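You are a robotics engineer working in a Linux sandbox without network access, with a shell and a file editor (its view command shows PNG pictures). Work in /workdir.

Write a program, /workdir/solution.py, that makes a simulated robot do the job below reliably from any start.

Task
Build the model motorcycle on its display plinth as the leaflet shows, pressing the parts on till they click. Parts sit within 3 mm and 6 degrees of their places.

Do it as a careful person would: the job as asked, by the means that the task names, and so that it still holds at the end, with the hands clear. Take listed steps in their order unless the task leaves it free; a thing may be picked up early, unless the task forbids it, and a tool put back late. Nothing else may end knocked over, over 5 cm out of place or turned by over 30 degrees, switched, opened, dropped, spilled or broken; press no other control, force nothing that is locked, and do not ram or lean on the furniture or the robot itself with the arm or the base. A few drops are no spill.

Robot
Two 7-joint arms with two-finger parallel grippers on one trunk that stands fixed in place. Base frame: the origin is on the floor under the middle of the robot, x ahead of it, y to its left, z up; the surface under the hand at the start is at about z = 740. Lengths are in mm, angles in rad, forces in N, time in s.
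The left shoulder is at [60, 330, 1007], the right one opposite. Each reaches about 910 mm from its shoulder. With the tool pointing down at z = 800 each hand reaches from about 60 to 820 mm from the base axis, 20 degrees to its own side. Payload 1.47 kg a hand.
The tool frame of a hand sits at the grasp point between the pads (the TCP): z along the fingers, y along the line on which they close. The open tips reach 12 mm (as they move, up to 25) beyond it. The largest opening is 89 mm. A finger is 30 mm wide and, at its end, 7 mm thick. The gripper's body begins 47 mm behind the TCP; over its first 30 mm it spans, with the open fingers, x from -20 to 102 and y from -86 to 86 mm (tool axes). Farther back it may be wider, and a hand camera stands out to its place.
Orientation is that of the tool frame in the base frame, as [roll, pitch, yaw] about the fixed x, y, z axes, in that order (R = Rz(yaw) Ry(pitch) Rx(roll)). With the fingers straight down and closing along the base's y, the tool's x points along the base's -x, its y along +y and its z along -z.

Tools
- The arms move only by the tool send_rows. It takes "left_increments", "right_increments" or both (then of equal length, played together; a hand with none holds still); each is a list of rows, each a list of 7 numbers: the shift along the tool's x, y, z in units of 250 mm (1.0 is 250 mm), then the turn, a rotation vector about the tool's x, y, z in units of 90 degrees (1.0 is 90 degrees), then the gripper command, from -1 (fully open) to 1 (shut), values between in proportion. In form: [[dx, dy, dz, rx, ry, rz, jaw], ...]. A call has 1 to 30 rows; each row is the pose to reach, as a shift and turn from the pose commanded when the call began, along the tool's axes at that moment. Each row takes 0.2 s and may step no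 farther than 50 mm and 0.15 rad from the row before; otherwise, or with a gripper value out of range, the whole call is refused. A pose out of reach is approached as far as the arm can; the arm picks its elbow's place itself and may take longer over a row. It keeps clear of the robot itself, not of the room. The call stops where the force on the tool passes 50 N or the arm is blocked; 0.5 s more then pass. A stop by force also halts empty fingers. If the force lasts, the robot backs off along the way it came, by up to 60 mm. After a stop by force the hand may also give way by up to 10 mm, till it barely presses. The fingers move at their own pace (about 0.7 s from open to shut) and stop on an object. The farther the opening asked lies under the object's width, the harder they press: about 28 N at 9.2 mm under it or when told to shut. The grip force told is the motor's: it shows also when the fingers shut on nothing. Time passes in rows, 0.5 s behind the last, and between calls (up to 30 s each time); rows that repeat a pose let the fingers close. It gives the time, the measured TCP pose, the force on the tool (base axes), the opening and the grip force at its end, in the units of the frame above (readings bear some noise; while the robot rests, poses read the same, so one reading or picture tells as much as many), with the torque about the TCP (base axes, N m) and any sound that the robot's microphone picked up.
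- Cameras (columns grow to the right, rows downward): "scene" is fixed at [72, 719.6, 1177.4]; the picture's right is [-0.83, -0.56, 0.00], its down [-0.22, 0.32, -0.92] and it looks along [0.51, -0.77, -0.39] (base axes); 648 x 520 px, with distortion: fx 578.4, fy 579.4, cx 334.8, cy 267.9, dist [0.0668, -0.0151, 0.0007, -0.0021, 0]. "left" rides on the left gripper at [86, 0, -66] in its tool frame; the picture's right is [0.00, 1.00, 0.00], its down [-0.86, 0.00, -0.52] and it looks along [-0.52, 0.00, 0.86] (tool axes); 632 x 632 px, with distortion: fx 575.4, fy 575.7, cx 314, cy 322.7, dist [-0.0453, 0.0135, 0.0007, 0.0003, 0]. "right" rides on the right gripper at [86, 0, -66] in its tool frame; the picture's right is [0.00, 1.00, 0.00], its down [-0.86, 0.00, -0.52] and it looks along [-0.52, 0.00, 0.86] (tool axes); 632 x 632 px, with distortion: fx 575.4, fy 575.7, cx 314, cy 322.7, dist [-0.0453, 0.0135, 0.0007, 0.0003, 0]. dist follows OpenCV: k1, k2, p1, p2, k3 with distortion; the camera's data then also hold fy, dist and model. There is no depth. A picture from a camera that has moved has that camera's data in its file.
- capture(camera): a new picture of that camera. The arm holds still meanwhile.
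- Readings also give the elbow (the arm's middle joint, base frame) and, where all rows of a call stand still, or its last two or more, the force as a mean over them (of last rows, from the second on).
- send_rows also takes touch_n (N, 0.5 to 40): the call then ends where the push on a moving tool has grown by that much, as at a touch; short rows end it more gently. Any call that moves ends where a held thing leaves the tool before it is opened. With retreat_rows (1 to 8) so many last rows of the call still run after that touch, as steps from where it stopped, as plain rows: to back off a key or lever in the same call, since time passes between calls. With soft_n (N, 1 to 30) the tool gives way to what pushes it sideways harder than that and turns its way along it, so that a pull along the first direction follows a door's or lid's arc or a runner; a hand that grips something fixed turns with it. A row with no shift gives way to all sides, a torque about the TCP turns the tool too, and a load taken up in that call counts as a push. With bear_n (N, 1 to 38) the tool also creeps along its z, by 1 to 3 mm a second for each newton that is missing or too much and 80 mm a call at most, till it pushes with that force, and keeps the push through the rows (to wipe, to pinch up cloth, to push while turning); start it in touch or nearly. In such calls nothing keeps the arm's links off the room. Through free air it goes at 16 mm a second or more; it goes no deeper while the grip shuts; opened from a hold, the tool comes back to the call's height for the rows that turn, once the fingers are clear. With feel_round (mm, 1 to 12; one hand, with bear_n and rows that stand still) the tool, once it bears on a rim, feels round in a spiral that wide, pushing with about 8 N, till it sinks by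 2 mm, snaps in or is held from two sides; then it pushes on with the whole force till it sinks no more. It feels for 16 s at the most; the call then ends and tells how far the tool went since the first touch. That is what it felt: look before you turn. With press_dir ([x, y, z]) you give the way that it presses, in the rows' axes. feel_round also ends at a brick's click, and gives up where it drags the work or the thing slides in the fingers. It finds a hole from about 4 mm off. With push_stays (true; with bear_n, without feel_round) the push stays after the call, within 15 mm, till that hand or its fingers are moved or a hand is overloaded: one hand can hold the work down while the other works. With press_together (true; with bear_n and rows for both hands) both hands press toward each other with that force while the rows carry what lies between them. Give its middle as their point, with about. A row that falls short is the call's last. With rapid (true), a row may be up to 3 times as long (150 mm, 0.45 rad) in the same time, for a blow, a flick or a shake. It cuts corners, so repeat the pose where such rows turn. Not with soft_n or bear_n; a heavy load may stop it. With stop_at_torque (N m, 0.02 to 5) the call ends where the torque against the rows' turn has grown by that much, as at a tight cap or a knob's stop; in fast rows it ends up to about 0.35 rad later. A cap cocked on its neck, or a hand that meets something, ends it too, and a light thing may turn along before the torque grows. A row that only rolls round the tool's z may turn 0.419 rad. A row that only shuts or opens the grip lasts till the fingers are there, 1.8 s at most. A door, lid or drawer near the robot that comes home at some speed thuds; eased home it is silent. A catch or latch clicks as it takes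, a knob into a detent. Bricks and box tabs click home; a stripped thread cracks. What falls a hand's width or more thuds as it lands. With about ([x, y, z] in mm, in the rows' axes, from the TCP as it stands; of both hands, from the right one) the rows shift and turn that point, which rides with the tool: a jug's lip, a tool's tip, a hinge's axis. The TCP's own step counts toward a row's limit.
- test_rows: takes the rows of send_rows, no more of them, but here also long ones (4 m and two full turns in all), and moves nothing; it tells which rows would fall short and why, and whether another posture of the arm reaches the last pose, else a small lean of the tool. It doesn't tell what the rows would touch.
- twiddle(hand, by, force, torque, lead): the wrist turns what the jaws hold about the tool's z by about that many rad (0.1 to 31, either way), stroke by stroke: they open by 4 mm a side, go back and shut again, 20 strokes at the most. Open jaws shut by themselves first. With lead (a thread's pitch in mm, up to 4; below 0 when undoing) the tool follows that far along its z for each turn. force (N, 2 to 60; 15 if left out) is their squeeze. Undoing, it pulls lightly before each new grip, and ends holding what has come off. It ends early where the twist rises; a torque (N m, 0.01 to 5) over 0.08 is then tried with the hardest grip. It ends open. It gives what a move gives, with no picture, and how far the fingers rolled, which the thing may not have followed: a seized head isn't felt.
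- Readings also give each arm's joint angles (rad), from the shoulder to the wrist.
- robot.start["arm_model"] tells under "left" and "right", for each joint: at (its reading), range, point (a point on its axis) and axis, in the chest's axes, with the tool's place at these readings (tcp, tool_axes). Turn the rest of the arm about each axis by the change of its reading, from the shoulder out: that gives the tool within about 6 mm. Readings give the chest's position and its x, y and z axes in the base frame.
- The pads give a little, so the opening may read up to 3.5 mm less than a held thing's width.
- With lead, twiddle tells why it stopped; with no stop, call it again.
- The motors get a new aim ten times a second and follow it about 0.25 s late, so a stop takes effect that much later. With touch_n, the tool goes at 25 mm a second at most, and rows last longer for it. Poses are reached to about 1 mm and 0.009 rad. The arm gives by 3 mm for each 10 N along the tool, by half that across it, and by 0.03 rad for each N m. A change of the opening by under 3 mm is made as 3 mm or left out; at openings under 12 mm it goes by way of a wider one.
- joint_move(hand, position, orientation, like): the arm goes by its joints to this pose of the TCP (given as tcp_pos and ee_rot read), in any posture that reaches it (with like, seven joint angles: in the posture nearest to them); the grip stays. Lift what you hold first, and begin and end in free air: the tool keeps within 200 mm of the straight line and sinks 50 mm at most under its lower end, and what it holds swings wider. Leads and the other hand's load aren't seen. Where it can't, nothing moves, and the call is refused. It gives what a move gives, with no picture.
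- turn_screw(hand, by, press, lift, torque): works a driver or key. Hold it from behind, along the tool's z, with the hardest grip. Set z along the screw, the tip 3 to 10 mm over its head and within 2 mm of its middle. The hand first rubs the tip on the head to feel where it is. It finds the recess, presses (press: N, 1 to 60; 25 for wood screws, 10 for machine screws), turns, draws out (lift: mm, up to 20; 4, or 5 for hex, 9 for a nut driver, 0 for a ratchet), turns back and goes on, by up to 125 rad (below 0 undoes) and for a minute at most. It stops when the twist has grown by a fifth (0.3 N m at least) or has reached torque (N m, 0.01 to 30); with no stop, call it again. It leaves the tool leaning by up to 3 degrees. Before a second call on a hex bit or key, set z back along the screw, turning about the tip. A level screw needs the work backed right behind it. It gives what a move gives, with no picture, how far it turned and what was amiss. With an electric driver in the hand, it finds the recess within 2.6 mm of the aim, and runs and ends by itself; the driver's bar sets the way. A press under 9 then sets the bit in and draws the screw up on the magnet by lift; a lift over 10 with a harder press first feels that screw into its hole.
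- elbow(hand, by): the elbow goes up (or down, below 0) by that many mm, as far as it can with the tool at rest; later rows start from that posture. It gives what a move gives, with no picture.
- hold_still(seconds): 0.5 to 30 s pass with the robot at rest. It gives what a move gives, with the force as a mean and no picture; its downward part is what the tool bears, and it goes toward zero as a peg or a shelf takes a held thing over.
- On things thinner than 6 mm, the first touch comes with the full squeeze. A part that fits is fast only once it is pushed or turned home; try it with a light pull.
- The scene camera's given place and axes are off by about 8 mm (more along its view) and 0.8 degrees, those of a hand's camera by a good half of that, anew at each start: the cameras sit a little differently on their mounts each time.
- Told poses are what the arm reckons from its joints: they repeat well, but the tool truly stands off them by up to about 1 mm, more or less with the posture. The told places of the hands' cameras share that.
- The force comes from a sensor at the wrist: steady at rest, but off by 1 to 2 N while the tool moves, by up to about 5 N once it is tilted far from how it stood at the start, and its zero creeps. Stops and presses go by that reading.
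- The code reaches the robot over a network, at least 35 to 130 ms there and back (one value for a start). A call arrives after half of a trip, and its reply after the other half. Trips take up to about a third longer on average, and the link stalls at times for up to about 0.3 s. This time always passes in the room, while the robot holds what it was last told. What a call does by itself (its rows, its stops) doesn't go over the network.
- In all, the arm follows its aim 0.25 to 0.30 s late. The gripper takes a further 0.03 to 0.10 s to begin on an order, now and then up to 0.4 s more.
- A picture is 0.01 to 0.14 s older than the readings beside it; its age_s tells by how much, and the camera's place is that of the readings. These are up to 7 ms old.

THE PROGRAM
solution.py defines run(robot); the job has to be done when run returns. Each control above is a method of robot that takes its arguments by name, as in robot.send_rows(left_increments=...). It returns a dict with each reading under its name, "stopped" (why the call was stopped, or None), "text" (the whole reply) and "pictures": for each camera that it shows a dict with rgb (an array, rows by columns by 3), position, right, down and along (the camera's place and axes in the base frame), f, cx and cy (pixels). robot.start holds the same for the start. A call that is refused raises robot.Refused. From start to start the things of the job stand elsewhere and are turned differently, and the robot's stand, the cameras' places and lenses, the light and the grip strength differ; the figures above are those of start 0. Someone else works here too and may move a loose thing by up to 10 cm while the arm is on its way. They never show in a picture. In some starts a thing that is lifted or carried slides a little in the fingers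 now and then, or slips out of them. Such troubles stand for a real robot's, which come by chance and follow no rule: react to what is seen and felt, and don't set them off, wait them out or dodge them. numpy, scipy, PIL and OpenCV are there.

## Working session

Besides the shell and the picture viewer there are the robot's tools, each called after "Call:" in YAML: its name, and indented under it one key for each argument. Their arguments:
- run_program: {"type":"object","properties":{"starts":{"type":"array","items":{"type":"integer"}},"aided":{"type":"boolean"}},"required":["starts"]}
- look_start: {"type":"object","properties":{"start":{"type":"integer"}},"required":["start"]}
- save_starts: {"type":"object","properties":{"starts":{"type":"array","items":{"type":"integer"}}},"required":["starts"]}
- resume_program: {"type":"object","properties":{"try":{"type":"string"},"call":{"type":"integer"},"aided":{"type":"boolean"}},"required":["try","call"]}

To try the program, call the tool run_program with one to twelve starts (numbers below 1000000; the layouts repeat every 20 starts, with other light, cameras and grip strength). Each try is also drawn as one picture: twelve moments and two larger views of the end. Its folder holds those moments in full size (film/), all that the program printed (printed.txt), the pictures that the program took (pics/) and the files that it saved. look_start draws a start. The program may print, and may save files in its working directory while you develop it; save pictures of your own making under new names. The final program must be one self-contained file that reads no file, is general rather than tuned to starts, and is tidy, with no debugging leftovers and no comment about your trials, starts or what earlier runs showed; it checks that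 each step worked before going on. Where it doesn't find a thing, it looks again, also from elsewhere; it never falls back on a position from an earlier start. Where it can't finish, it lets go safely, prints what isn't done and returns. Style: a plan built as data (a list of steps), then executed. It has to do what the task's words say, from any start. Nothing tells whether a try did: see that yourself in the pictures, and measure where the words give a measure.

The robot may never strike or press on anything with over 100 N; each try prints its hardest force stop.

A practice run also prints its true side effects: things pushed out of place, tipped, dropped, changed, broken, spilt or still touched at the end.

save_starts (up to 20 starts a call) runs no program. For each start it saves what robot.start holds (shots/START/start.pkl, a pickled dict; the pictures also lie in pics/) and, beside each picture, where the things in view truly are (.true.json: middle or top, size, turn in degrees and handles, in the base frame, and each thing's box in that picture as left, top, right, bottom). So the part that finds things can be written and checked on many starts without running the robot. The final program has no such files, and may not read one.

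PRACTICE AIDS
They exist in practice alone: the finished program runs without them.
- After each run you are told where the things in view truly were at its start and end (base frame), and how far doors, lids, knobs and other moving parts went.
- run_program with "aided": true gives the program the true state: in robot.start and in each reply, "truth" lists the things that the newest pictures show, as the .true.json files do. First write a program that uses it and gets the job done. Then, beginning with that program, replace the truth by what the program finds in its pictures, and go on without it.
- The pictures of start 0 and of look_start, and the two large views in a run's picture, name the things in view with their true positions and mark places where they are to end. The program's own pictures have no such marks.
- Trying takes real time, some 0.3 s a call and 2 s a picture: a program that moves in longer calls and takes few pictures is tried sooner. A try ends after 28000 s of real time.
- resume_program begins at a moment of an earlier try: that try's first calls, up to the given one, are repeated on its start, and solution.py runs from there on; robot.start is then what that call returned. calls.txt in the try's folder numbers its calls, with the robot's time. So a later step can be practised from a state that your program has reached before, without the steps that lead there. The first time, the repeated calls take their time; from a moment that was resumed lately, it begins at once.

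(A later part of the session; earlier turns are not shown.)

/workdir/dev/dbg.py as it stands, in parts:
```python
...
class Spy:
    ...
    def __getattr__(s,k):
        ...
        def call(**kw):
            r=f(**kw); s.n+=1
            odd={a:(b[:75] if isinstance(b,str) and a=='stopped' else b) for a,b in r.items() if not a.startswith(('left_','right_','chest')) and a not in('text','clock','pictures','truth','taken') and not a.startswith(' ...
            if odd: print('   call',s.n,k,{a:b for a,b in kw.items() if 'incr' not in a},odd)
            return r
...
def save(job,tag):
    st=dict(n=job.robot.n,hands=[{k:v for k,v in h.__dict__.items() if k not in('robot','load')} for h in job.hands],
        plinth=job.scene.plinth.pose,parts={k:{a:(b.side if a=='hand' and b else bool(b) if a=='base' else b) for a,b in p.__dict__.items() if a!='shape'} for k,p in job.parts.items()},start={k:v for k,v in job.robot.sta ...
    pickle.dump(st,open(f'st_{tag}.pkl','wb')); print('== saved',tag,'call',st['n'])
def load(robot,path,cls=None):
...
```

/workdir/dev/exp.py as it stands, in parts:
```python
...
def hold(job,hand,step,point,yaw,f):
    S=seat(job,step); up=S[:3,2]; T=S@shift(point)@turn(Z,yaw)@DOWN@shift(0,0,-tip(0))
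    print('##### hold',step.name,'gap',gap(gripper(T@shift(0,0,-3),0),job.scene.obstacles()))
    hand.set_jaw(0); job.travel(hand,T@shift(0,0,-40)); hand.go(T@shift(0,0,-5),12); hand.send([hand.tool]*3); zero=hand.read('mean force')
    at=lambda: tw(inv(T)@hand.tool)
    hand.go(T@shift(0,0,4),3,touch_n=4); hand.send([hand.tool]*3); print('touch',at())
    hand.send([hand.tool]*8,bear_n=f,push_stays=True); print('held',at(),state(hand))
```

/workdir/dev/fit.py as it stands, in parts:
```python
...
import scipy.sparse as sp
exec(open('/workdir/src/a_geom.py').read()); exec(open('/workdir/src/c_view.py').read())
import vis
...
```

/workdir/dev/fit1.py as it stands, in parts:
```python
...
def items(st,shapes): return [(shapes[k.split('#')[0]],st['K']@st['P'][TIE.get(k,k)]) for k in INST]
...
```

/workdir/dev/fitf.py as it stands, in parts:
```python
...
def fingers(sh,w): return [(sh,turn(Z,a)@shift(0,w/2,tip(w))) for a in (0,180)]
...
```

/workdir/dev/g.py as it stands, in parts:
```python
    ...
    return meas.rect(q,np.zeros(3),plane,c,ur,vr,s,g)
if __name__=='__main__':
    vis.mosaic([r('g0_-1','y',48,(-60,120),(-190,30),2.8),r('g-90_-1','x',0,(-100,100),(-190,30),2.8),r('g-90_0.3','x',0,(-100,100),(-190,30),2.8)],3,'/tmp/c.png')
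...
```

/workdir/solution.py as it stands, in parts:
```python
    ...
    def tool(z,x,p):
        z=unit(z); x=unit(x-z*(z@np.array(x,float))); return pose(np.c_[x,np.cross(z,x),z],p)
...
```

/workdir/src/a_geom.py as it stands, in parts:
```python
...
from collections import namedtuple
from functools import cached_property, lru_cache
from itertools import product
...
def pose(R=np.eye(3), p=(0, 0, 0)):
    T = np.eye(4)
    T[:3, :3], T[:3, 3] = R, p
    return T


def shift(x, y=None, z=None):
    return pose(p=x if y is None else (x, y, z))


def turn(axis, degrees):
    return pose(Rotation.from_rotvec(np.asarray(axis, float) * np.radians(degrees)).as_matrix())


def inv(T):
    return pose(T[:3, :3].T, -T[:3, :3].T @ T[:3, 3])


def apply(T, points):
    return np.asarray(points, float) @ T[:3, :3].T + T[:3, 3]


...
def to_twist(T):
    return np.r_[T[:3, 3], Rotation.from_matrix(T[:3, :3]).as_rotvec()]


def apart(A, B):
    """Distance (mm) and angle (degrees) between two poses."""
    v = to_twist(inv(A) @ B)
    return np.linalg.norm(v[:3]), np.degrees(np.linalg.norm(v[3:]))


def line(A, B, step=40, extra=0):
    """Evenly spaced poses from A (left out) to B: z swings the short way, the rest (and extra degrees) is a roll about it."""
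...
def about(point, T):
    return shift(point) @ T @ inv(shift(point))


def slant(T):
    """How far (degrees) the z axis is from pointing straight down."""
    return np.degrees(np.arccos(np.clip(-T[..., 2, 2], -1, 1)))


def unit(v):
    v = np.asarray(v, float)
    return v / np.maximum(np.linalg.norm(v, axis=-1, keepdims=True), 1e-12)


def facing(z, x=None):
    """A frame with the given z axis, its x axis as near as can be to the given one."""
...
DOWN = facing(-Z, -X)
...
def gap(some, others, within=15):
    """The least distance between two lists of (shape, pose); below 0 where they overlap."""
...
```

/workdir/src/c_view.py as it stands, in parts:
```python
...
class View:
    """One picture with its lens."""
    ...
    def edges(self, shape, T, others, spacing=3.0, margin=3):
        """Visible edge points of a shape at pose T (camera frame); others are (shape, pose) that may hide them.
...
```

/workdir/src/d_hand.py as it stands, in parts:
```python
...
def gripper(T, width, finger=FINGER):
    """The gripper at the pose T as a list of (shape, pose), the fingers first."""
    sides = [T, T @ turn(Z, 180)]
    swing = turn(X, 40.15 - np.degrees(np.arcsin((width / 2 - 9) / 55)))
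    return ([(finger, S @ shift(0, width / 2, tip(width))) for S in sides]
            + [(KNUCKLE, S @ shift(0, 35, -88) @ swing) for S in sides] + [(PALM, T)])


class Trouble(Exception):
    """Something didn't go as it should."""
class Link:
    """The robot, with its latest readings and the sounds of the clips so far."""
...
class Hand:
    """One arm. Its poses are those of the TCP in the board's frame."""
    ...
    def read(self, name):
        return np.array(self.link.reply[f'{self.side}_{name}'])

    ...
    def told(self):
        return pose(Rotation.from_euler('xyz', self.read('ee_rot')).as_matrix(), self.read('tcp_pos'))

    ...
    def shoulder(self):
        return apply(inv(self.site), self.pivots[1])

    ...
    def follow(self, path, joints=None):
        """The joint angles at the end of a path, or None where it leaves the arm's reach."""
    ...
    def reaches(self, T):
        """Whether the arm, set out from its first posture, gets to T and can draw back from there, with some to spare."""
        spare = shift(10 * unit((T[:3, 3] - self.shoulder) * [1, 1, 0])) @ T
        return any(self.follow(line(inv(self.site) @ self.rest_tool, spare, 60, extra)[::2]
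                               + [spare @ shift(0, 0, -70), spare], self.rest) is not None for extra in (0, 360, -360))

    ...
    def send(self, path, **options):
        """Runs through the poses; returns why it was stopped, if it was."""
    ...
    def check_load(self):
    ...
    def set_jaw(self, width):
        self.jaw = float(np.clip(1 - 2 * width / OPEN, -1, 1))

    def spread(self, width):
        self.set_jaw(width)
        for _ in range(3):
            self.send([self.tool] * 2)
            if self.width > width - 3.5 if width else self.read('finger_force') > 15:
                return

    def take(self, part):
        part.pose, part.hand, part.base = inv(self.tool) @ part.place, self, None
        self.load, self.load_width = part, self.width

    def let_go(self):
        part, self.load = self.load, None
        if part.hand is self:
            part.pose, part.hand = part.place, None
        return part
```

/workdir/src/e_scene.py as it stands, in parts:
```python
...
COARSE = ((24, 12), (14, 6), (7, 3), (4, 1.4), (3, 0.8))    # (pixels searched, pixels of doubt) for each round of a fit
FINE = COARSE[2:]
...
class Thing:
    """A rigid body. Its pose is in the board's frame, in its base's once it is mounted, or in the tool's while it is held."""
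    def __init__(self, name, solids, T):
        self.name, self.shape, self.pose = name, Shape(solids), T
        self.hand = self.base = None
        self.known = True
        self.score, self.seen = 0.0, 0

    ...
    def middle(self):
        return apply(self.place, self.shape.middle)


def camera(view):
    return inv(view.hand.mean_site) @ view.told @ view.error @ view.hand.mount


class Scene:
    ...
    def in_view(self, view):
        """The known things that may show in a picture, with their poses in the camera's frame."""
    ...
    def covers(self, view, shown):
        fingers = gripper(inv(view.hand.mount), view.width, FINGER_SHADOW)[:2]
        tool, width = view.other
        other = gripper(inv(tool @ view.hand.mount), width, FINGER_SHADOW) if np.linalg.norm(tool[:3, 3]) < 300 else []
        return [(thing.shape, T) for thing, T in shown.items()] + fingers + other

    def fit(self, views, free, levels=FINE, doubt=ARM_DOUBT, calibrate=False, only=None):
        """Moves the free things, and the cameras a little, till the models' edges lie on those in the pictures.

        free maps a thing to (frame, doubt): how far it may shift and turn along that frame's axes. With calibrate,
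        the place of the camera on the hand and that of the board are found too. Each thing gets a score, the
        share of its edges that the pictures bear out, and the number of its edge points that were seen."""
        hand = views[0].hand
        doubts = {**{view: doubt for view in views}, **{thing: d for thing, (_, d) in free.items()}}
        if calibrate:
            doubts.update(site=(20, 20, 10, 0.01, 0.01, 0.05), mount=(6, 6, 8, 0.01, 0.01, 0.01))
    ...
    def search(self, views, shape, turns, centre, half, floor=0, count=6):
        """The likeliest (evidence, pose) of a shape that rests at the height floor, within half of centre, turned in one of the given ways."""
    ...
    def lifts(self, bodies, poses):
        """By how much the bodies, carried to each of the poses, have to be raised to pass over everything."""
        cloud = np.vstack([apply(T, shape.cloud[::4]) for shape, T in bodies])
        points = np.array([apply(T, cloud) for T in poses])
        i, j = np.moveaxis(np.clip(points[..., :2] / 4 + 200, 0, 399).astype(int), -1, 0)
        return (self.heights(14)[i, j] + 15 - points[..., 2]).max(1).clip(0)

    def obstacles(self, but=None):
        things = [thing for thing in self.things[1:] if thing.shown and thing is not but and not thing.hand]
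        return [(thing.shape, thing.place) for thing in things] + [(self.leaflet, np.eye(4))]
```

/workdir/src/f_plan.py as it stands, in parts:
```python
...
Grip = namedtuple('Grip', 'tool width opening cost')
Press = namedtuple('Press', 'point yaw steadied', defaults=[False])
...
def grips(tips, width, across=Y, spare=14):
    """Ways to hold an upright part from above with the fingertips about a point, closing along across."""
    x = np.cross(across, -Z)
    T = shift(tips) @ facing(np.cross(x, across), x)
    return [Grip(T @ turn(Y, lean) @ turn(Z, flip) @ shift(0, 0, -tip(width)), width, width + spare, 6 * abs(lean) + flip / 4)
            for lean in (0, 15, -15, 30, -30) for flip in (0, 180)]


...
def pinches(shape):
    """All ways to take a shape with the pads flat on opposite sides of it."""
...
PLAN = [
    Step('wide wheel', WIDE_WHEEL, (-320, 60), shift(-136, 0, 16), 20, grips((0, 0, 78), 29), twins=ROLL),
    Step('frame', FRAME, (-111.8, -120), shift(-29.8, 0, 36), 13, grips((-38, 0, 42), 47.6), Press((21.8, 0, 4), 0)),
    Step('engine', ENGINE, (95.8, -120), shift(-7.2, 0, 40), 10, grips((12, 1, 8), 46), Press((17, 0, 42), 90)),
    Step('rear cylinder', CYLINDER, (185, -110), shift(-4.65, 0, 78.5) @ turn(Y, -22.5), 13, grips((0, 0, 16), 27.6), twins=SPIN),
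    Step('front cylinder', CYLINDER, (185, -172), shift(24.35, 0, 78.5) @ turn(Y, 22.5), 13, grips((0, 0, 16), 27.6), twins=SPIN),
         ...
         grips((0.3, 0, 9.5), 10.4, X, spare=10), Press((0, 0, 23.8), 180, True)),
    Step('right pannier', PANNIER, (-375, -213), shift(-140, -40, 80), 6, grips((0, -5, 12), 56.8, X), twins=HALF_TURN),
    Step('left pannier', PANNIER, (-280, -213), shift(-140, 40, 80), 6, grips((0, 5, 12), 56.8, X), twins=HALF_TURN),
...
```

View /tmp/a.png

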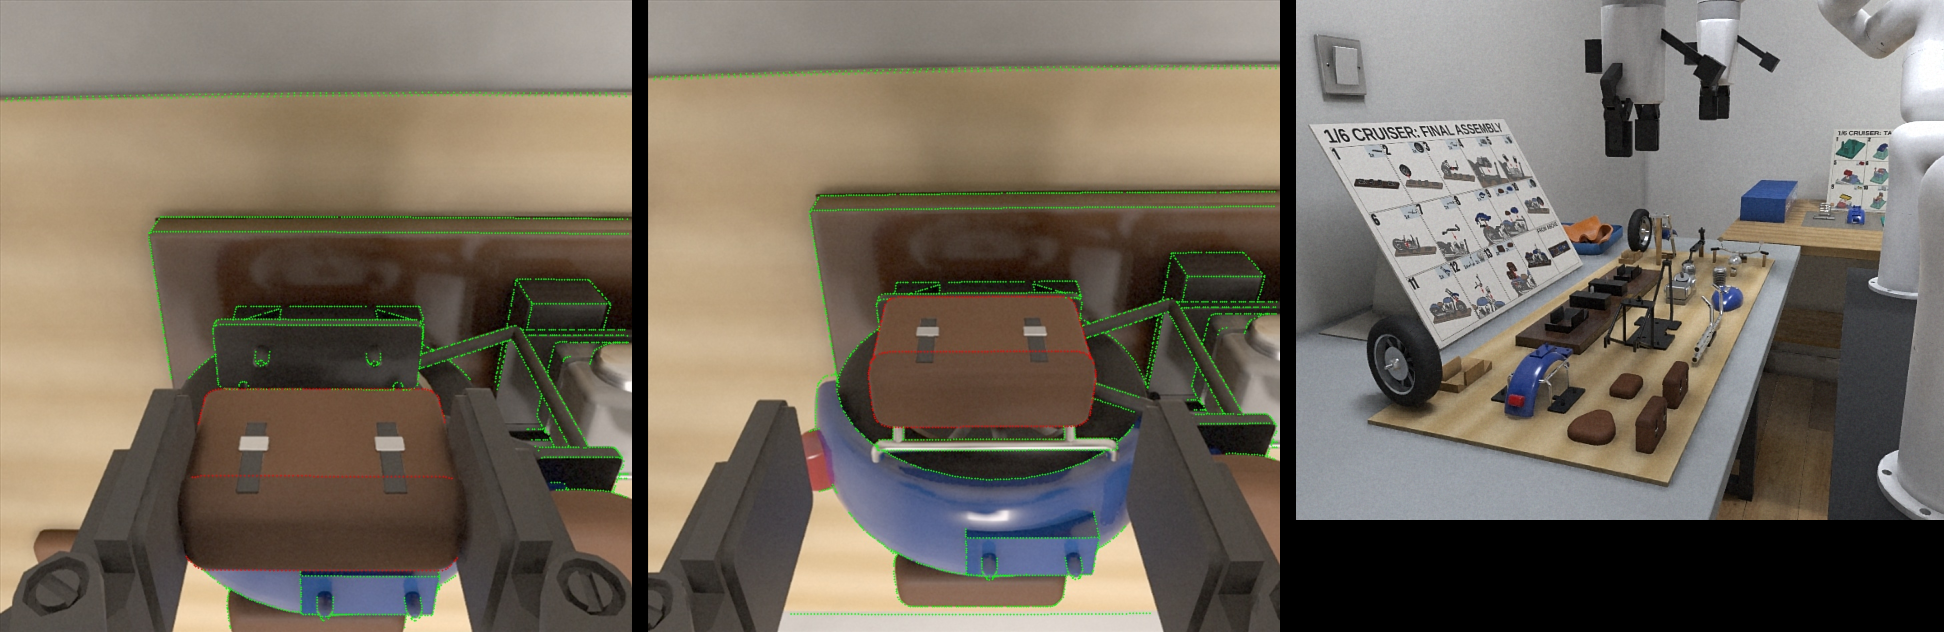

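```bash
cd /workdir; sed -i "s/grips((0, -5, 12), 56.8, X)/grips((0, -5, 12), 56.8, -X)/" src/f_plan.py; cat > src/g_job.py <<'E'
# ---------------------------------------------------------------- moving about and looking

BOARD_TOP = 746
LAID_DOUBT = (3, 3, 0.2, 0.003, 0.003, 0.05)
LOOSE_DOUBT = (4, 4, 3, 0.1, 0.1, 0.1)
PLINTH_DOUBT = (1.5, 1.5, 0.05, 0.0005, 0.0005, 0.005)
HELD_DOUBT = (1.5, 0.3, 1.0, 0.01, 0.03, 0.015)
SEATED_DOUBT = (1.5, 1.5, 1, 0.02, 0.02, 0.02)
SURE, LIKELY = 0.62, 0.48   # scores


class Bench:
    """The two hands over the board: how they get about, and how they find things."""

    def __init__(self, robot):
        self.link, self.scene = Link(robot), Scene()
        self.hands = self.left, self.right = Hand(self.link, 'left'), Hand(self.link, 'right')
        self.left.other, self.right.other = self.right, self.left
        self.parts = {step.name: Thing(step.name, step.solids, shift(*step.laid, 0)) for step in PLAN}
        self.scene.things += self.parts.values()

    def above(self, hand, T):
        """The pose T, raised till the hand and its load are over everything."""
        return shift(0, 0, self.scene.lifts(hand.bodies(np.eye(4)), [T])[0]) @ T

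    def route(self, hand, goal):
        """A path that leads over everything to the goal, or above it; None if the arm can't go it."""
        start, other = hand.tool, hand.other.bodies(hand.other.tool)
        for extra in (0, 360, -360):
            direct = [start] + line(start, goal, 10, extra)
            lift = self.scene.lifts(hand.bodies(np.eye(4)), direct)
            lift = (lift - 6 * np.abs(np.subtract.outer(*[np.arange(len(lift))] * 2))).max(1)
            raised = [shift(0, 0, h) @ T for h, T in zip(lift, direct)]
            path = line(start, raised[0]) if lift[0] > 1 else []
            for T, after in zip(raised[1:], raised[2:] + [None]):
                if after is None or len(line(path[-1] if path else start, after, 45)) > 1:
                    path.append(T)
            path += line(raised[-1], self.above(hand, goal), 25)
            if hand.follow(path) is not None and all(gap(hand.bodies(T), other) > 10 for T in path):
                return path
        return None

    def travel(self, hand, goal):
        """Goes to the goal, or as far above it as things demand."""
        path = self.route(hand, goal)
        stopped = hand.send(path) if path else None
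        if stopped and 'force' in stopped:
            raise Trouble(f'the {hand.side} hand met something on its way')
        if not path or np.any(np.greater(apart(hand.tool, path[-1]), 4)):
            log('swing', hand.side, tw(goal), stopped, bool(path))  #dev
            self.swing(hand, goal)

    def swing(self, hand, goal):
        """Gets to the goal in another posture of the arm, which is taken up high over the table."""
        hand.go(shift(0, 0, max(0, 330 - hand.tool[2, 3])) @ hand.tool)
        via = pose((hand.site @ goal)[:3, :3], (400, hand.sign * 300, BOARD_TOP + 330))
        self.link.call('joint_move', hand=hand.side, position=via[:3, 3].tolist(),
                       orientation=Rotation.from_matrix(via[:3, :3]).as_euler('xyz').tolist(), like=hand.rest.tolist())
        hand.check_load()
        path = self.route(hand, goal)
        if not path or hand.send(path) or np.any(np.greater(apart(hand.tool, path[-1]), 4)):
            raise Trouble(f'the {hand.side} hand does not get to where it is needed')

    def approach(self, hand, goal, back, feel=True):
        """Goes from above to the goal, the last stretch along the tool and slowly."""
        if hand.go(goal @ shift(0, 0, -back), 18) or hand.go(goal, 5, **({'touch_n': 6} if feel else {})):
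            raise Trouble(f'the {hand.side} hand touched something too early')

    def withdraw(self, hand, back=55):
        hand.go(hand.tool @ shift(0, 0, -back), 15)

    def park(self, hand):
        """Takes a hand out of the other's way, with its fingers down."""
        if hand.sign * hand.told[1, 3] < 400 or hand.tool[2, 3] < 230:
            spot = apply(inv(hand.site), (340, hand.sign * 440, BOARD_TOP + 260))
            self.travel(hand, shift(spot) @ facing(-Z, hand.tool[:3, 0]))

    def aim(self, hand, point, distance, R):
        """The tool's pose, turned as R, from which the camera looks at a point."""
        return shift(point - apply(R @ hand.mount, (0, 0, distance))) @ R

    def look(self, hand, free, levels=COARSE[1:]):
        """Takes a picture, fits the free things to it and corrects the hand's idea of its own place."""
        view = hand.view()
        self.scene.fit([view], free, levels, only=[thing for thing in self.scene.things if thing in free or thing.base in free])
        hand.site = view.told @ inv(camera(view) @ inv(hand.mount))
        return view

    def retry(self, views, thing, free, starts):
        """Fits a thing from several starting poses and keeps the best."""
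        results, only = [], [other for other in self.scene.things if thing in (other, other.base)]
        for thing.pose in starts:
            self.scene.fit(views, free(), COARSE[1:], doubt=np.zeros(6), only=only)
            results.append((thing.score, thing.pose))
        thing.score, thing.pose = max(results, key=lambda result: result[0])
        return thing.score

    def find_board(self, hand):
        """Finds the plinth, and by it the board: in the first picture, or else from other places."""
        scene = self.scene
        for spot in (None, (380, 100), (380, -60), (460, 220), (300, 100)):
            if spot:
                hand.other.go(inv(hand.other.site) @ shift(340, -hand.sign * 440, BOARD_TOP + 330) @ DOWN)
                hand.go(inv(hand.site) @ shift(spot[0], hand.sign * spot[1], BOARD_TOP + 330) @ DOWN)
            view = hand.view(None if spot else self.link.robot.start['pictures'][hand.side])
            for thing in scene.things:
                thing.known = False
            found = scene.search([view], scene.plinth.shape, [turn(Z, a) for a in range(-120, -59, 2)],
                                 apply(inv(hand.mean_site), (570, 0, 0))[:2], (200, 320), BOARD_TOP)
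            for thing in scene.things:
                thing.known = True
            hand.site = hand.mean_site = found[0][1]
            scene.fit([view], {}, COARSE, calibrate=True, only=scene.things[:2])
            log('board', hand.side, spot, tw(hand.site), scene.plinth.score, scene.plinth.seen, scene.board.score)  #dev
            if scene.plinth.score > 0.4:
                return view
            hand.site, hand.mean_site, hand.mount = np.eye(4), np.eye(4), hand.told_mount
        raise Trouble('the plinth is not to be seen')

    def calibrate(self, hand, view):
        """Looks at the hand's half of the board from several sides, to learn how the camera sits and what is where."""
        scene, views = self.scene, [view]
        centre = hand.shoulder[0].clip(-170, 170)
        for x, yaw, lean in ((centre, 90, 30), (-hand.sign * 330, 90, 0), (centre, 180, 0), (-hand.sign * 330, 240, 20), (centre, 270, 0)):
            goal = self.aim(hand, np.array([x, -75, 20]), 300, turn(Z, 90 + hand.sign * yaw) @ turn(Y, lean) @ DOWN)
            while not self.route(hand, goal) and apart(goal, hand.tool)[0] > 30:
                goal = shift(30 * unit(hand.tool[:3, 3] - goal[:3, 3])) @ goal
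            self.travel(hand, goal)
            views.append(hand.view())
            scene.fit(views, {}, COARSE[1:], calibrate=True, only=scene.things[:2])
        scene.fit(views, {part: loose(part, (0.5, 0.5, 0.1, 0.001, 0.001, 0.01)) for part in self.parts.values()}, calibrate=True)
        log('cal', hand.side, tw(inv(hand.told_mount) @ hand.mount), tw(hand.site))  #dev
        return views

    def survey(self):
        first = [self.find_board(hand) for hand in self.hands]
        views = []
        for hand, view in reversed(list(zip(self.hands, first))):
            self.park(hand.other)
            views += self.calibrate(hand, view)
        self.scene.fit(views, {}, FINE[-1:])
        log('survey', {p.name: (round(p.score, 2), int(p.seen)) for p in self.parts.values()}); save(self, 'cal', views)  #dev
        self.find_missing(self.parts.values())

    def find_missing(self, parts):
        """Looks for those of the parts that the last fit didn't find."""
        missing = [part for part in parts if part.score < LIKELY]
        for part in missing:
            part.known = False
        for part in sorted(missing, key=lambda part: -part.shape.radius):
            self.locate(part)

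    def views_of(self, point, distance, count):
        """Pictures of a point from several sides."""
        hand = min(self.hands, key=lambda hand: np.linalg.norm(point - hand.shoulder) + 300 * bool(hand.load))
        self.park(hand.other)
        if not hand.load:
            hand.set_jaw(OPEN)
        views, yaw = [], np.degrees(np.arctan2(-hand.tool[1, 0], -hand.tool[0, 0]))
        for by, lean in ((0, 25), (0, -5), (70, 0), (-70, 0), (140, 0), (-140, 0), (70, 25), (-70, 25), (180, 25)):
            goal = self.aim(hand, point, distance, turn(Z, yaw + by) @ turn(Y, lean) @ DOWN)
            if len(views) < count and self.route(hand, goal):
                self.travel(hand, goal)
                views.append(hand.view())
        if views:
            self.scene.fit(views, {})
        return views

    def recognise(self, views, thing, turns, spot, half):
        """Puts a thing where it fits the pictures best; returns its score."""
        thing.known = False
        found = self.scene.search(views, thing.shape, turns, spot, (half, half), -2)
        thing.known = True
        self.retry(views, thing, lambda: {thing: loose(thing)}, [T for _, T in found])
        thing.known = thing.score > LIKELY
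        log('recognise', thing.name, len(turns), [round(e) for e, _ in found], thing.score, tw(thing.pose))  #dev
        return thing.score

    def locate(self, thing):
        """Looks for a thing that isn't where it was: first about there, then farther and farther away."""
        last = thing.middle[:2]
        thing.pose, thing.base, thing.known = thing.place, None, False
        rests = [np.eye(4)] + ([] if thing is self.scene.plinth else thing.shape.rests)
        turns = [turn(Z, a) @ T for T in rests for a in np.arange(0, 360, min(12, 600 / thing.shape.radius))]
        spots = sorted(product(range(-480, 481, 240), (-180, 50)), key=lambda spot: np.linalg.norm(spot - last))
        for spot in map(np.array, [last] + spots):
            views = self.views_of(np.r_[spot, 15], 340, 3)
            save(self, 'locate ' + thing.name, views)  #dev
            if views and self.recognise(views, thing, turns, spot, 140) > LIKELY:
                shot(self, views[0], 'found ' + thing.name, [thing])  #dev
                return
        raise Trouble(f'the {thing.name} is nowhere to be seen')


def loose(thing, doubt=LOOSE_DOUBT):
    """The freedom of a thing to shift, and to turn about its middle."""
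    return shift(apply(thing.pose, thing.shape.middle)), doubt


E
cat > src/h_job.py <<'E'
# ---------------------------------------------------------------- the job

IN_HAND = shift(0, 0, 12), HELD_DOUBT
FIRM_PRESS, LIGHT_PRESS, STEADYING = 45, 9, 24     # N


class Job(Bench):
    """Fetches the parts, turns them upright where they have fallen, and mounts them."""

    def seat(self, step):
        return self.scene.plinth.pose @ step.seat

    # ------------------------------------------------------------ choosing a hold

    def room(self, place, grip, part):
        """How much room the gripper has when it takes a part at this place, and on its way there."""
        T, others = place @ grip.tool, self.scene.obstacles(part)
        if min(gap(gripper(T, width), self.scene.floors) for width in grip[1:3]) < 0.5:
            return -1
        least = gap(gripper(T, grip.width), others)
        for U in (T, T @ shift(0, 0, -18), T @ shift(0, 0, -40), shift(0, 0, 40) @ T @ shift(0, 0, -40)):
            if least > 0:
                least = min(least, gap(gripper(U, grip.opening), others))
        return least

    def mounts(self, hand, step, grip):
        """Whether a hand can mount a part that it holds like this."""
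        T = self.seat(step) @ grip.tool
        return slant(grip.tool) < 35 and self.room(self.seat(step), grip, self.parts[step.name]) > 0.2 and hand.reaches(T)

    def holds(self, step):
        """The holds for mounting a part, as (the turn that relabels it, hold after that, the same hold before that)."""
        return [(twin, grip, grip._replace(tool=twin @ grip.tool)) for grip in step.grips for twin in step.twins]

    def choose(self, step):
        """The hand and hold to pick a part up with: if possible, those to mount it with."""
        part = self.parts[step.name]
        hands = sorted(self.hands, key=lambda hand: max(np.linalg.norm(point - hand.shoulder) for point in (part.middle, self.seat(step)[:3, 3])))
        holds = sorted((hold for hold in self.holds(step) if slant(part.pose @ hold[2].tool) < 35),
                       key=lambda hold: hold[1].cost + 3 * slant(part.pose @ hold[2].tool) + apart(part.pose @ hold[0], np.eye(4))[1] / 9)
        for twin, grip, same in holds[:30]:
            if self.room(part.pose, same, part) > 0.5:
                for hand in hands:
                    if hand.reaches(part.pose @ same.tool) and self.mounts(hand, step, grip):
                        part.pose = part.pose @ twin
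                        return hand, grip
        options = sorted((grip for grip in pinches(part.shape) if slant(part.pose @ grip.tool) < 42),
                         key=lambda grip: grip.cost + 0.7 * slant(part.pose @ grip.tool) + 30 * self.tried(part, grip))
        takers, fallback = [same for _, _, same in self.holds(step)], []
        for grip in options[:1500]:
            if self.room(part.pose, grip, part) > 2 and clear_of(part.shape, grip):
                hand = next((hand for hand in hands if hand.reaches(part.pose @ grip.tool)), None)
                if hand and any(side_by_side(grip, taker) for taker in takers):
                    return hand, grip
                fallback += [(hand, grip)] if hand else []
                if len(fallback) > 40:
                    break
        if not fallback:
            raise Trouble(f'there is no way to take the {part.name}')
        return fallback[0]

    def tried(self, part, grip):
        """How often the part has been picked up about like this."""
        return sum(np.all(np.less(apart(T, grip.tool), (12, 25))) for T in part.picks)

    # ------------------------------------------------------------ picking up

    def fetch(self, step):
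        part = self.parts[step.name]
        part.pose, part.base = part.place, None
        for _ in range(4):
            if not part.known:
                self.locate(part)
            hand, grip = self.choose(step)
            self.park(hand.other)
            hand.set_jaw(grip.opening)
            self.travel(hand, part.pose @ grip.tool @ shift(0, 0, -60))
            before = part.pose
            view = self.look(hand, {part: loose(part, LAID_DOUBT if part.pose[2, 2] > 0.9995 else SEATED_DOUBT)})
            log('laid', hand.side, 'cost', grip.cost, tw(inv(before) @ part.pose), part.score); shot(self, view, step.name + ' laid', [part])  #dev
            if part.score > LIKELY and np.all(np.less(apart(before, part.pose), 5)):
                part.picks.append(grip.tool)
                self.grasp(hand, part, grip)
                hand.go(shift(0, 0, 25) @ hand.tool, 9)
                return
            part.known = False
        raise Trouble(f'the {part.name} is not where it seemed to be')

    def grasp(self, hand, part, grip):
        T = part.place @ grip.tool
        self.approach(hand, T, np.clip(tip(grip.width) + 6 - apply(inv(grip.tool), part.shape.vertices)[:, 2].min(), 15, 30))
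        hand.spread(0)
        log('grasped', hand.width, grip.width, hand.read('finger_force'), tw(inv(T) @ hand.tool))  #dev
        if not max(grip.width - 4, 1.2) < hand.width < grip.width + 3:
            hand.spread(grip.opening)
            raise Trouble(f'the fingers missed the {part.name}')
        hand.take(part)

    def look_at_load(self, hand, free):
        """Finds out how the held part sits in the fingers."""
        part = hand.load
        before = part.pose
        view = self.look(hand, {part: IN_HAND, **free})
        if part.score < SURE:
            log('slid?', part.score)  #dev
            starts = [about(12 * Z, shift(x, 0, z) @ turn(Y, a)) @ before for x in (0, -6, 6) for z in (0, 6, 12) for a in (0, -10, 10, -22, 22)]
            self.retry([view], part, lambda: {part: IN_HAND}, starts)
        log('inhand', tw(part.pose @ inv(before)), part.score, 'plinth', tw(self.scene.plinth.pose)[[0, 1, 5]], self.scene.plinth.score); shot(self, view, part.name)  #dev
        if part.score < LIKELY:
            self.put_down(hand)
            raise Trouble(f'it is not clear how the {part.name} sat in the fingers')

    def put_down(self, hand):
        """Lays what the hand holds on a free spot of the board."""
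        heights, here = self.scene.heights(hand.load.shape.radius + 15), hand.tool
        spots = sorted(product(range(-360, 361, 20), range(-180, 21, 20)),
                       key=lambda spot: 20 * heights[spot[0] // 4 + 200, spot[1] // 4 + 200] + np.linalg.norm(spot - here[:2, 3]))
        turned = facing(-Z, here[:3, 0])
        low = min(apply(T, shape.vertices)[:, 2].min() for shape, T in hand.bodies(turned))
        goals = (shift(*(spot - apply(turned @ hand.load.pose, hand.load.shape.middle)[:2]), -low) @ turned for spot in spots)
        goal = next(goal for goal in goals if hand.reaches(goal))
        self.travel(hand, goal)
        hand.go(shift(0, 0, -15) @ goal, 8, touch_n=3)
        self.release(hand).known = False

    def release(self, hand, spare=12):
        part = hand.let_go()
        hand.spread(hand.width + spare)
        self.withdraw(hand)
        return part

    # ------------------------------------------------------------ from hand to hand

    def hold_of(self, hand):
        return Grip(inv(hand.load.pose), hand.width, hand.width + 9, 0)

    def next_holds(self, step, giver):
        """Holds for the other hand: first those to mount the part with, then those that let the giver take it back to that end."""
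        part, taker, held = giver.load, giver.other, self.hold_of(giver)
        fit = {hand: [grip for grip in step.grips if self.mounts(hand, step, grip)] for hand in self.hands}
        final = {hand: [hold for hold in self.holds(step) if any(hold[1] is grip for grip in fit[hand])] for hand in self.hands}
        for twin, grip, same in sorted(final[taker], key=lambda hold: hold[1].cost + 20 * hold[2].tool[:3, 2] @ held.tool[:3, 2]):
            if side_by_side(held, same):
                yield twin, grip
        for any_will_do in (False, True):
            for grip in pinches(part.shape)[::3]:
                if (side_by_side(held, grip) and clear_of(part.shape, grip)
                        and (any_will_do or any(side_by_side(grip, same) for _, _, same in final[giver]))):
                    yield np.eye(4), grip

    def meeting(self, giver, grip):
        """A place for the giver's part at which the other hand can take it with this hold, or None."""
        part, holds = giver.load, {giver: self.hold_of(giver), giver.other: grip}
        left, right = (holds[hand].tool for hand in self.hands)
        frame = shift((left + right)[:3, 3] / 2) @ facing((left - right)[:3, 2], (left + right)[:3, 2])
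        bodies = [(part.shape, np.eye(4))] + [body for hold in holds.values() for back in (0, 100)
                                              for body in gripper(hold.tool @ shift(0, 0, -back), hold.opening)]
        for forward, sideways in ((20, 0), (50, 0), (-10, 0), (20, 25), (20, -25), (90, 0), (180, 0), (270, 0)):
            place = (inv(giver.site) @ shift(440, 0, BOARD_TOP + 150) @ turn(X, sideways) @ turn(Y, -forward)
                     @ facing(-Y, -Z) @ inv(frame))
            place = shift(0, 0, 20 + self.scene.lifts(bodies, [place])[0]) @ place
            if all(slant(place @ hold.tool) < 100 and hand.reaches(place @ hold.tool) for hand, hold in holds.items()):
                return place
        return None

    def hand_over(self, step, giver):
        part, taker = giver.load, giver.other
        self.look_at_load(giver, {})
        plans = ((twin, grip, self.meeting(giver, grip._replace(tool=twin @ grip.tool))) for twin, grip in self.next_holds(step, giver))
        twin, grip, place = next((plan for plan in plans if plan[2] is not None), (None,) * 3)
        if place is None:
            self.put_down(giver)
            raise Trouble(f'the other hand cannot take the {part.name}')
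        part.pose, place = part.pose @ twin, place @ twin
        log('handover', giver.side, 'cost', grip.cost, grip.width, tw(place @ grip.tool), tw(place @ inv(part.pose)))  #dev
        taker.set_jaw(grip.opening + 10)
        self.park(taker)
        self.travel(giver, place @ inv(part.pose))
        self.travel(taker, shift(taker.site[1, :3] * taker.sign * 60) @ part.place @ grip.tool @ shift(0, 0, -170))
        for back in (110, 55):
            taker.go(part.place @ grip.tool @ shift(0, 0, -back), 25)
            before = part.pose  #dev
            view = self.look(taker, {part: loose(part, (2, 2, 2, 0.03, 0.03, 0.03))})
            log('offered', tw(inv(before) @ part.pose), part.score); shot(self, view, part.name + ' offered')  #dev
        if part.score < LIKELY:
            raise Trouble(f'the {part.name} is not offered as it should be')
        taker.set_jaw(grip.opening)
        self.grasp(taker, part, grip)
        self.release(giver, 9)
        giver.go(shift(giver.site[1, :3] * giver.sign * 60) @ giver.tool @ shift(0, 0, -120))
        self.park(giver)

    # ------------------------------------------------------------ mounting

    def press(self, hand, down, zero, limit):
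        """Brings the push along down to the limit in steps, without pushing sideways. It ends early at the sound of a clip."""
        heard, start = len(self.link.sounds), hand.tool[:3, 3]
        outward = unit(np.cross(down, np.cross(start - hand.shoulder, down)))
        for _ in range(14):
            force = hand.force - zero
            push = -force @ down
            log('   push', limit, force, (hand.tool[:3, 3] - start) @ down)  #dev
            if limit and (push > limit - 2 or len(self.link.sounds) > heard or (hand.tool[:3, 3] - start) @ down > (6 if limit > LIGHT_PRESS else 16)):
                break
            if not limit and push < 4:
                break
            move = min(limit - push, 8 if push < 15 else 6) * (0.55 * down - 0.11 * outward) + 0.2 * (force + push * down)
            hand.send([shift(move * share) @ hand.tool for share in (0.6, 1)])
        return self.link.sounds[heard:]

    def over_seat(self, hand, step, height):
        seat = self.seat(step)
        return seat @ shift(np.multiply(step.way, height)) @ inv(hand.load.pose)

    def align(self, hand, step):
        """Brings the held part to just over its pegs."""
        plinth, clear = self.scene.plinth, step.depth + (10 if step.depth < 10 else 4)
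        self.travel(hand, self.over_seat(hand, step, 35))
        for k in range(5):
            self.look_at_load(hand, {plinth: loose(plinth, PLINTH_DOUBT)})
            if not self.plinth_in_place():
                self.locate(plinth)
                raise Trouble('the plinth had been moved')
            goal = self.over_seat(hand, step, clear)
            log('at', tw(inv(self.seat(step)) @ hand.load.place))  #dev
            if k and np.all(np.less(apart(hand.tool, goal), 2.5)):
                break
            if not self.mounts(hand, step, self.hold_of(hand)):
                raise Trouble(f'the {step.name} has slid too far in the fingers')
            if hand.go(goal, 14):
                raise Trouble(f'the {step.name} met something on its way down')
        hand.go(self.over_seat(hand, step, step.depth + 2), 8)

    def insert(self, hand, step, feel):
        """Lowers the part onto its pegs and presses it as far as the grip allows. Returns the sounds heard."""
        part, down = hand.load, -self.seat(step)[:3, 2]
        zero = hand.force

        def height():
            log('height', tw(inv(self.seat(step)) @ part.place), hand.force - zero)  #dev
            return (inv(self.seat(step)) @ part.place)[2, 3]

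        height()  #dev
        heard = len(self.link.sounds)
        hand.send(line(hand.tool, self.over_seat(hand, step, 0), 4) + [shift(3 * down) @ self.over_seat(hand, step, 0)], touch_n=4)
        if height() > 1.5 or not step.press:
            self.press(hand, down, zero, LIGHT_PRESS)
        if height() > 3.2 and feel:
            self.press(hand, down, zero, 0)
            hand.send([hand.tool] * 3, bear_n=10, feel_round=3, press_dir=(down @ hand.tool[:3, :3]).tolist())
        if height() > 3.2 and len(self.link.sounds) == heard:
            hand.go(shift(-20 * down) @ hand.tool, 8)
            raise Trouble(f'the {step.name} missed its pegs')
        if step.press and not step.press.steadied and len(self.link.sounds) == heard:
            self.press(hand, down, zero, float(hand.read('finger_force')))
        self.press(hand, down, zero, 0)
        self.release(hand, step.grips[0].opening - step.grips[0].width)
        part.pose, part.base = step.seat, self.scene.plinth
        part.fast = 'snap' in self.link.sounds[heard:]

    def plinth_in_place(self):
        things = [thing for thing in self.scene.things if self.scene.plinth in (thing, thing.base)]
        return sum(thing.score * thing.seen for thing in things) > 0.4 * sum(thing.seen for thing in things)

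    def inspect(self, hand, step):
        """Makes sure by sight that a part sits in its place."""
        part, plinth = self.parts[step.name], self.scene.plinth
        view = self.look(hand, {part: loose(part, SEATED_DOUBT), plinth: loose(plinth, PLINTH_DOUBT)})
        log('after', tw(inv(step.seat) @ part.pose), part.score, 'plinth', tw(plinth.pose)[[0, 1, 5]]); shot(self, view, step.name + ' after', [part])  #dev
        if not part.fast and (part.score < LIKELY or np.any(np.greater(apart(step.seat, part.pose), (3, 6)))):
            part.pose, part.base, part.known = part.place, None, part.score > LIKELY
            raise Trouble(f'the {step.name} does not sit in its place')
        part.pose = step.seat

    def touch(self, hand, step):
        """Sets the shut fingertips on the spot where a part is pressed; returns the force reading in free air."""
        spot = self.seat(step) @ shift(step.press.point)
        back = unit(np.cross(Z, hand.shoulder - spot[:3, 3]))
        for lean, flip in product((0, 12, 24) if hand.other.told[2, 3] > 0 else (), (0, 180)):
            T = about(spot[:3, 3], turn(back, lean)) @ spot @ turn(Z, step.press.yaw + flip) @ DOWN @ shift(0, 0, -tip(0))
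            if hand.reaches(T):
                hand.set_jaw(0)
                self.travel(hand, T @ shift(0, 0, -30))
                hand.spread(0)
                self.approach(hand, T @ shift(0, 0, -5), 15)
                zero = hand.force
                if not hand.go(T @ shift(0, 0, 5), 3, touch_n=4):
                    raise Trouble(f'the fingertips did not find the {step.name}')
                log('touch', tw(inv(T) @ hand.tool))  #dev
                return zero
        raise Trouble(f'the {step.name} cannot be reached to press it')

    def steady(self, hand):
        """Holds the saddle down, so that a push far out at the front doesn't lever the frame off the plinth."""
        self.touch(hand, next(step for step in PLAN if step.name == 'saddle')._replace(press=Press((-10, 0, 12.3), 0)))
        way = -Z - 0.2 * unit((hand.tool[:3, 3] - hand.shoulder) * [1, 1, 0])
        hand.send([hand.tool] * 6, bear_n=STEADYING, push_stays=True, press_dir=(way @ hand.tool[:3, :3]).tolist())
        log('steady', hand.force)  #dev

    def click_home(self, hand, step):
        """Presses a part with the fingertips till its clip takes."""
        hand = self.right if step.press.steadied else hand
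        if not step.press.steadied or hand.other.tool[0, 3] > -150:
            self.park(hand.other)
        zero = self.touch(hand, step)
        if step.press.steadied:
            self.steady(hand.other)
        self.parts[step.name].fast = 'snap' in self.press(hand, -Z, zero, FIRM_PRESS)
        self.withdraw(hand, 70)
        if step.press.steadied:
            self.withdraw(hand.other, 70)
            self.park(hand.other)
        if not self.parts[step.name].fast:
            raise Trouble(f'the {step.name} has not clicked')

    def recover(self):
        """Gets the hands into free air after something has gone wrong."""
        for hand in self.hands:
            if gap(hand.bodies(hand.tool), self.scene.obstacles() + self.scene.floors + hand.other.bodies(hand.other.tool)) < 10:
                self.withdraw(hand)

    def carry_out(self, step):
        part, hand, problem = self.parts[step.name], self.right, None
        for attempt in range(7):
            log('#####', step.name, attempt)  #dev
            try:
                if not part.base:
                    if not part.hand:
                        self.fetch(step)
                    for _ in range(4):
                        if not self.mounts(part.hand, step, self.hold_of(part.hand)):
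                            self.hand_over(step, part.hand)
                    hand = part.hand
                    self.align(hand, step)
                    self.insert(hand, step, attempt > 0)
                    self.inspect(hand, step)
                if step.press and not part.fast:
                    self.click_home(hand, step)
                save(self, step.name)  #dev
                return
            except Trouble as trouble:
                log('TROUBLE', trouble)  #dev
                problem = trouble
                with suppress(Trouble):
                    self.recover()
        raise problem

    def finish(self):
        """Lets go of everything and takes the hands away."""
        for hand in sorted(self.hands, key=lambda hand: bool(hand.load)):
            with suppress(Trouble):
                if hand.load:
                    self.put_down(hand)
                self.park(hand)


def run(robot):
    robot = Spy(robot)  #dev
    job, to_do = Job(robot), list(PLAN)
    try:
        job.survey()
        while to_do:
            job.carry_out(to_do[0])
            to_do.pop(0)
        print('The motorcycle is built.')
    except Trouble as trouble:
        print(f'Not done: {", ".join(step.name for step in to_do)}; {trouble}.')
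    job.finish()
E
python - <<'E'
s=open('/workdir/src/a_geom.py').read()
s=s.replace("from functools","from contextlib import suppress\nfrom functools"); open('/workdir/src/a_geom.py','w').write(s)
s=open('/workdir/src/e_scene.py').read()
s=s.replace("        self.known = True\n","        self.known, self.fast, self.picks = True, False, []\n"); open('/workdir/src/e_scene.py','w').write(s)
s=open('/workdir/src/h_job.py').read()
s=s.replace("product((0, 12, 24) if hand.other.told[2, 3] > 0 else (), (0, 180))","product((0, 12, 24), (0, 180))")
s=s.replace('''                        if not self.mounts(part.hand, step, self.hold_of(part.hand)):
                            self.hand_over(step, part.hand)
''','''                        if self.mounts(part.hand, step, self.hold_of(part.hand)):
                            break
                        self.hand_over(step, part.hand)
''')
open('/workdir/src/h_job.py','w').write(s)
E
cat > dev/hooks.py <<'E'

# ---- development hooks
import os, sys, time, pickle, resource, copy
np.set_printoptions(precision=2, suppress=True, linewidth=200)
DEV = dict(n=0, clock=0, shots=0, out=None, saves=0, quiet=False)
def tw(T): return np.round(to_twist(T) * [1, 1, 1, 57.296, 57.296, 57.296], 2)
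def log(*a):
    if DEV['out'] is None: DEV['out'] = open('log.txt', 'w')
    a = [round(float(x), 2) if isinstance(x, (float, np.floating)) else x for x in a]
    print(f"{DEV['n']} {DEV['clock']:.0f}s", *[str(x).replace('np.float64', '') for x in a], file=DEV['out'], flush=True)
def overlay(scene, view, zoom=1, box=None, g=0.6, hot=()):
    im = ((view.rgb[..., ::-1] / 255.) ** g * 255).astype(np.uint8)
    x0, y0, x1, y1 = box or (0, 0, *view.size)
    A = np.array([[zoom, 0, (0.5 - x0) * zoom - 0.5], [0, zoom, (0.5 - y0) * zoom - 0.5]])
    im = cv2.warpAffine(im, A, (int((x1 - x0) * zoom), int((y1 - y0) * zoom)), flags=cv2.INTER_CUBIC)
    shown = scene.in_view(view); covers = scene.covers(view, shown)
    for th, T in shown.items():
        uv = view.edges(th.shape, T, covers, max(1.5, 4 / zoom))[1]
        for u in uv @ A[:, :2].T + A[:, 2]: cv2.circle(im, (int(round(u[0])), int(round(u[1]))), 0 if zoom < 1.4 else 1, (0, 0, 255) if th.hand or th in hot else (0, 255, 0), -1)
    return im
class Spy:
    def __init__(s, robot): s.r = robot; s.start = robot.start; s.Refused = robot.Refused
    def __getattr__(s, k):
        f = getattr(s.r, k)
        def call(**kw):
            r = f(**kw); DEV['n'] += 1; DEV['clock'] = r.get('clock', DEV['clock'])
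            odd = {a: (b[:230] if isinstance(b, str) else b) for a, b in r.items() if not a.startswith(('left_', 'right_', 'chest', 'stopped in')) and a not in ('text', 'clock', 'pictures', 'truth', 'taken') and b is not None and 'joints allow' not in a}
            if 'changed by as much' in odd.get('stopped', ''): odd['stopped'] = 'touch'
            if odd and odd != {'stopped': 'touch'}: log('   call', k, {a: b for a, b in kw.items() if 'incr' not in a and a != 'press_dir'}, odd)
            return r
        return call
def snapshot(job, views=()):
    def keep(v):
        d = {k: x for k, x in v.__dict__.items() if k not in ('smooth', 'rgb', 'hand')}
        return dict(d, side=v.hand.side, jpg=cv2.imencode('.jpg', np.ascontiguousarray(v.rgb[..., ::-1]), [1, 97, cv2.IMWRITE_JPEG_SAMPLING_FACTOR, cv2.IMWRITE_JPEG_SAMPLING_FACTOR_444])[1])
    start = job.link.robot.start
    return dict(n=DEV['n'], hands=[dict({k: v for k, v in h.__dict__.items() if k not in ('link', 'other')}, load=h.load and h.load.name) for h in job.hands],
        plinth=job.scene.plinth.pose, views=[keep(v) for v in views], sounds=job.link.sounds,
        parts={k: {a: (b.side if a == 'hand' and b else bool(b) if a == 'base' else b) for a, b in p.__dict__.items() if a != 'shape'} for k, p in job.parts.items()},
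        start=dict(start, pictures={k: dict(p, rgb=np.zeros((8, 8, 3), np.uint8)) for k, p in start['pictures'].items()}),
        reply={k: v for k, v in job.link.reply.items() if k != 'pictures'})
def save(job, tag, views=()):
    if DEV['quiet']: return
    DEV['saves'] += 1; name = f"s{DEV['saves']:03d}_{tag.replace(' ', '_')}.pkl"; pickle.dump(snapshot(job, views), open(name, 'wb'))
    if len(views) != 1: log('== saved', name, 'cpu', round(time.process_time()), 'MB', resource.getrusage(0).ru_maxrss // 1024)
def shot(job, view, tag, hot=()): save(job, 'v ' + tag, [view])
class Offline:
    start = None; Refused = Exception
def load(path, robot=Offline, job=None):
    st = pickle.load(open(path, 'rb')); spy = Spy(robot); spy.start = st['start']; DEV['n'] = st['n']
    job = job or Job(spy); job.link.reply = st['reply']; job.link.sounds = st['sounds']; job.link.robot = spy
    for h, d in zip(job.hands, st['hands']): h.__dict__.update(d); h.load = job.parts.get(h.load)
    job.scene.plinth.pose = st['plinth']
    for k, d in st['parts'].items():
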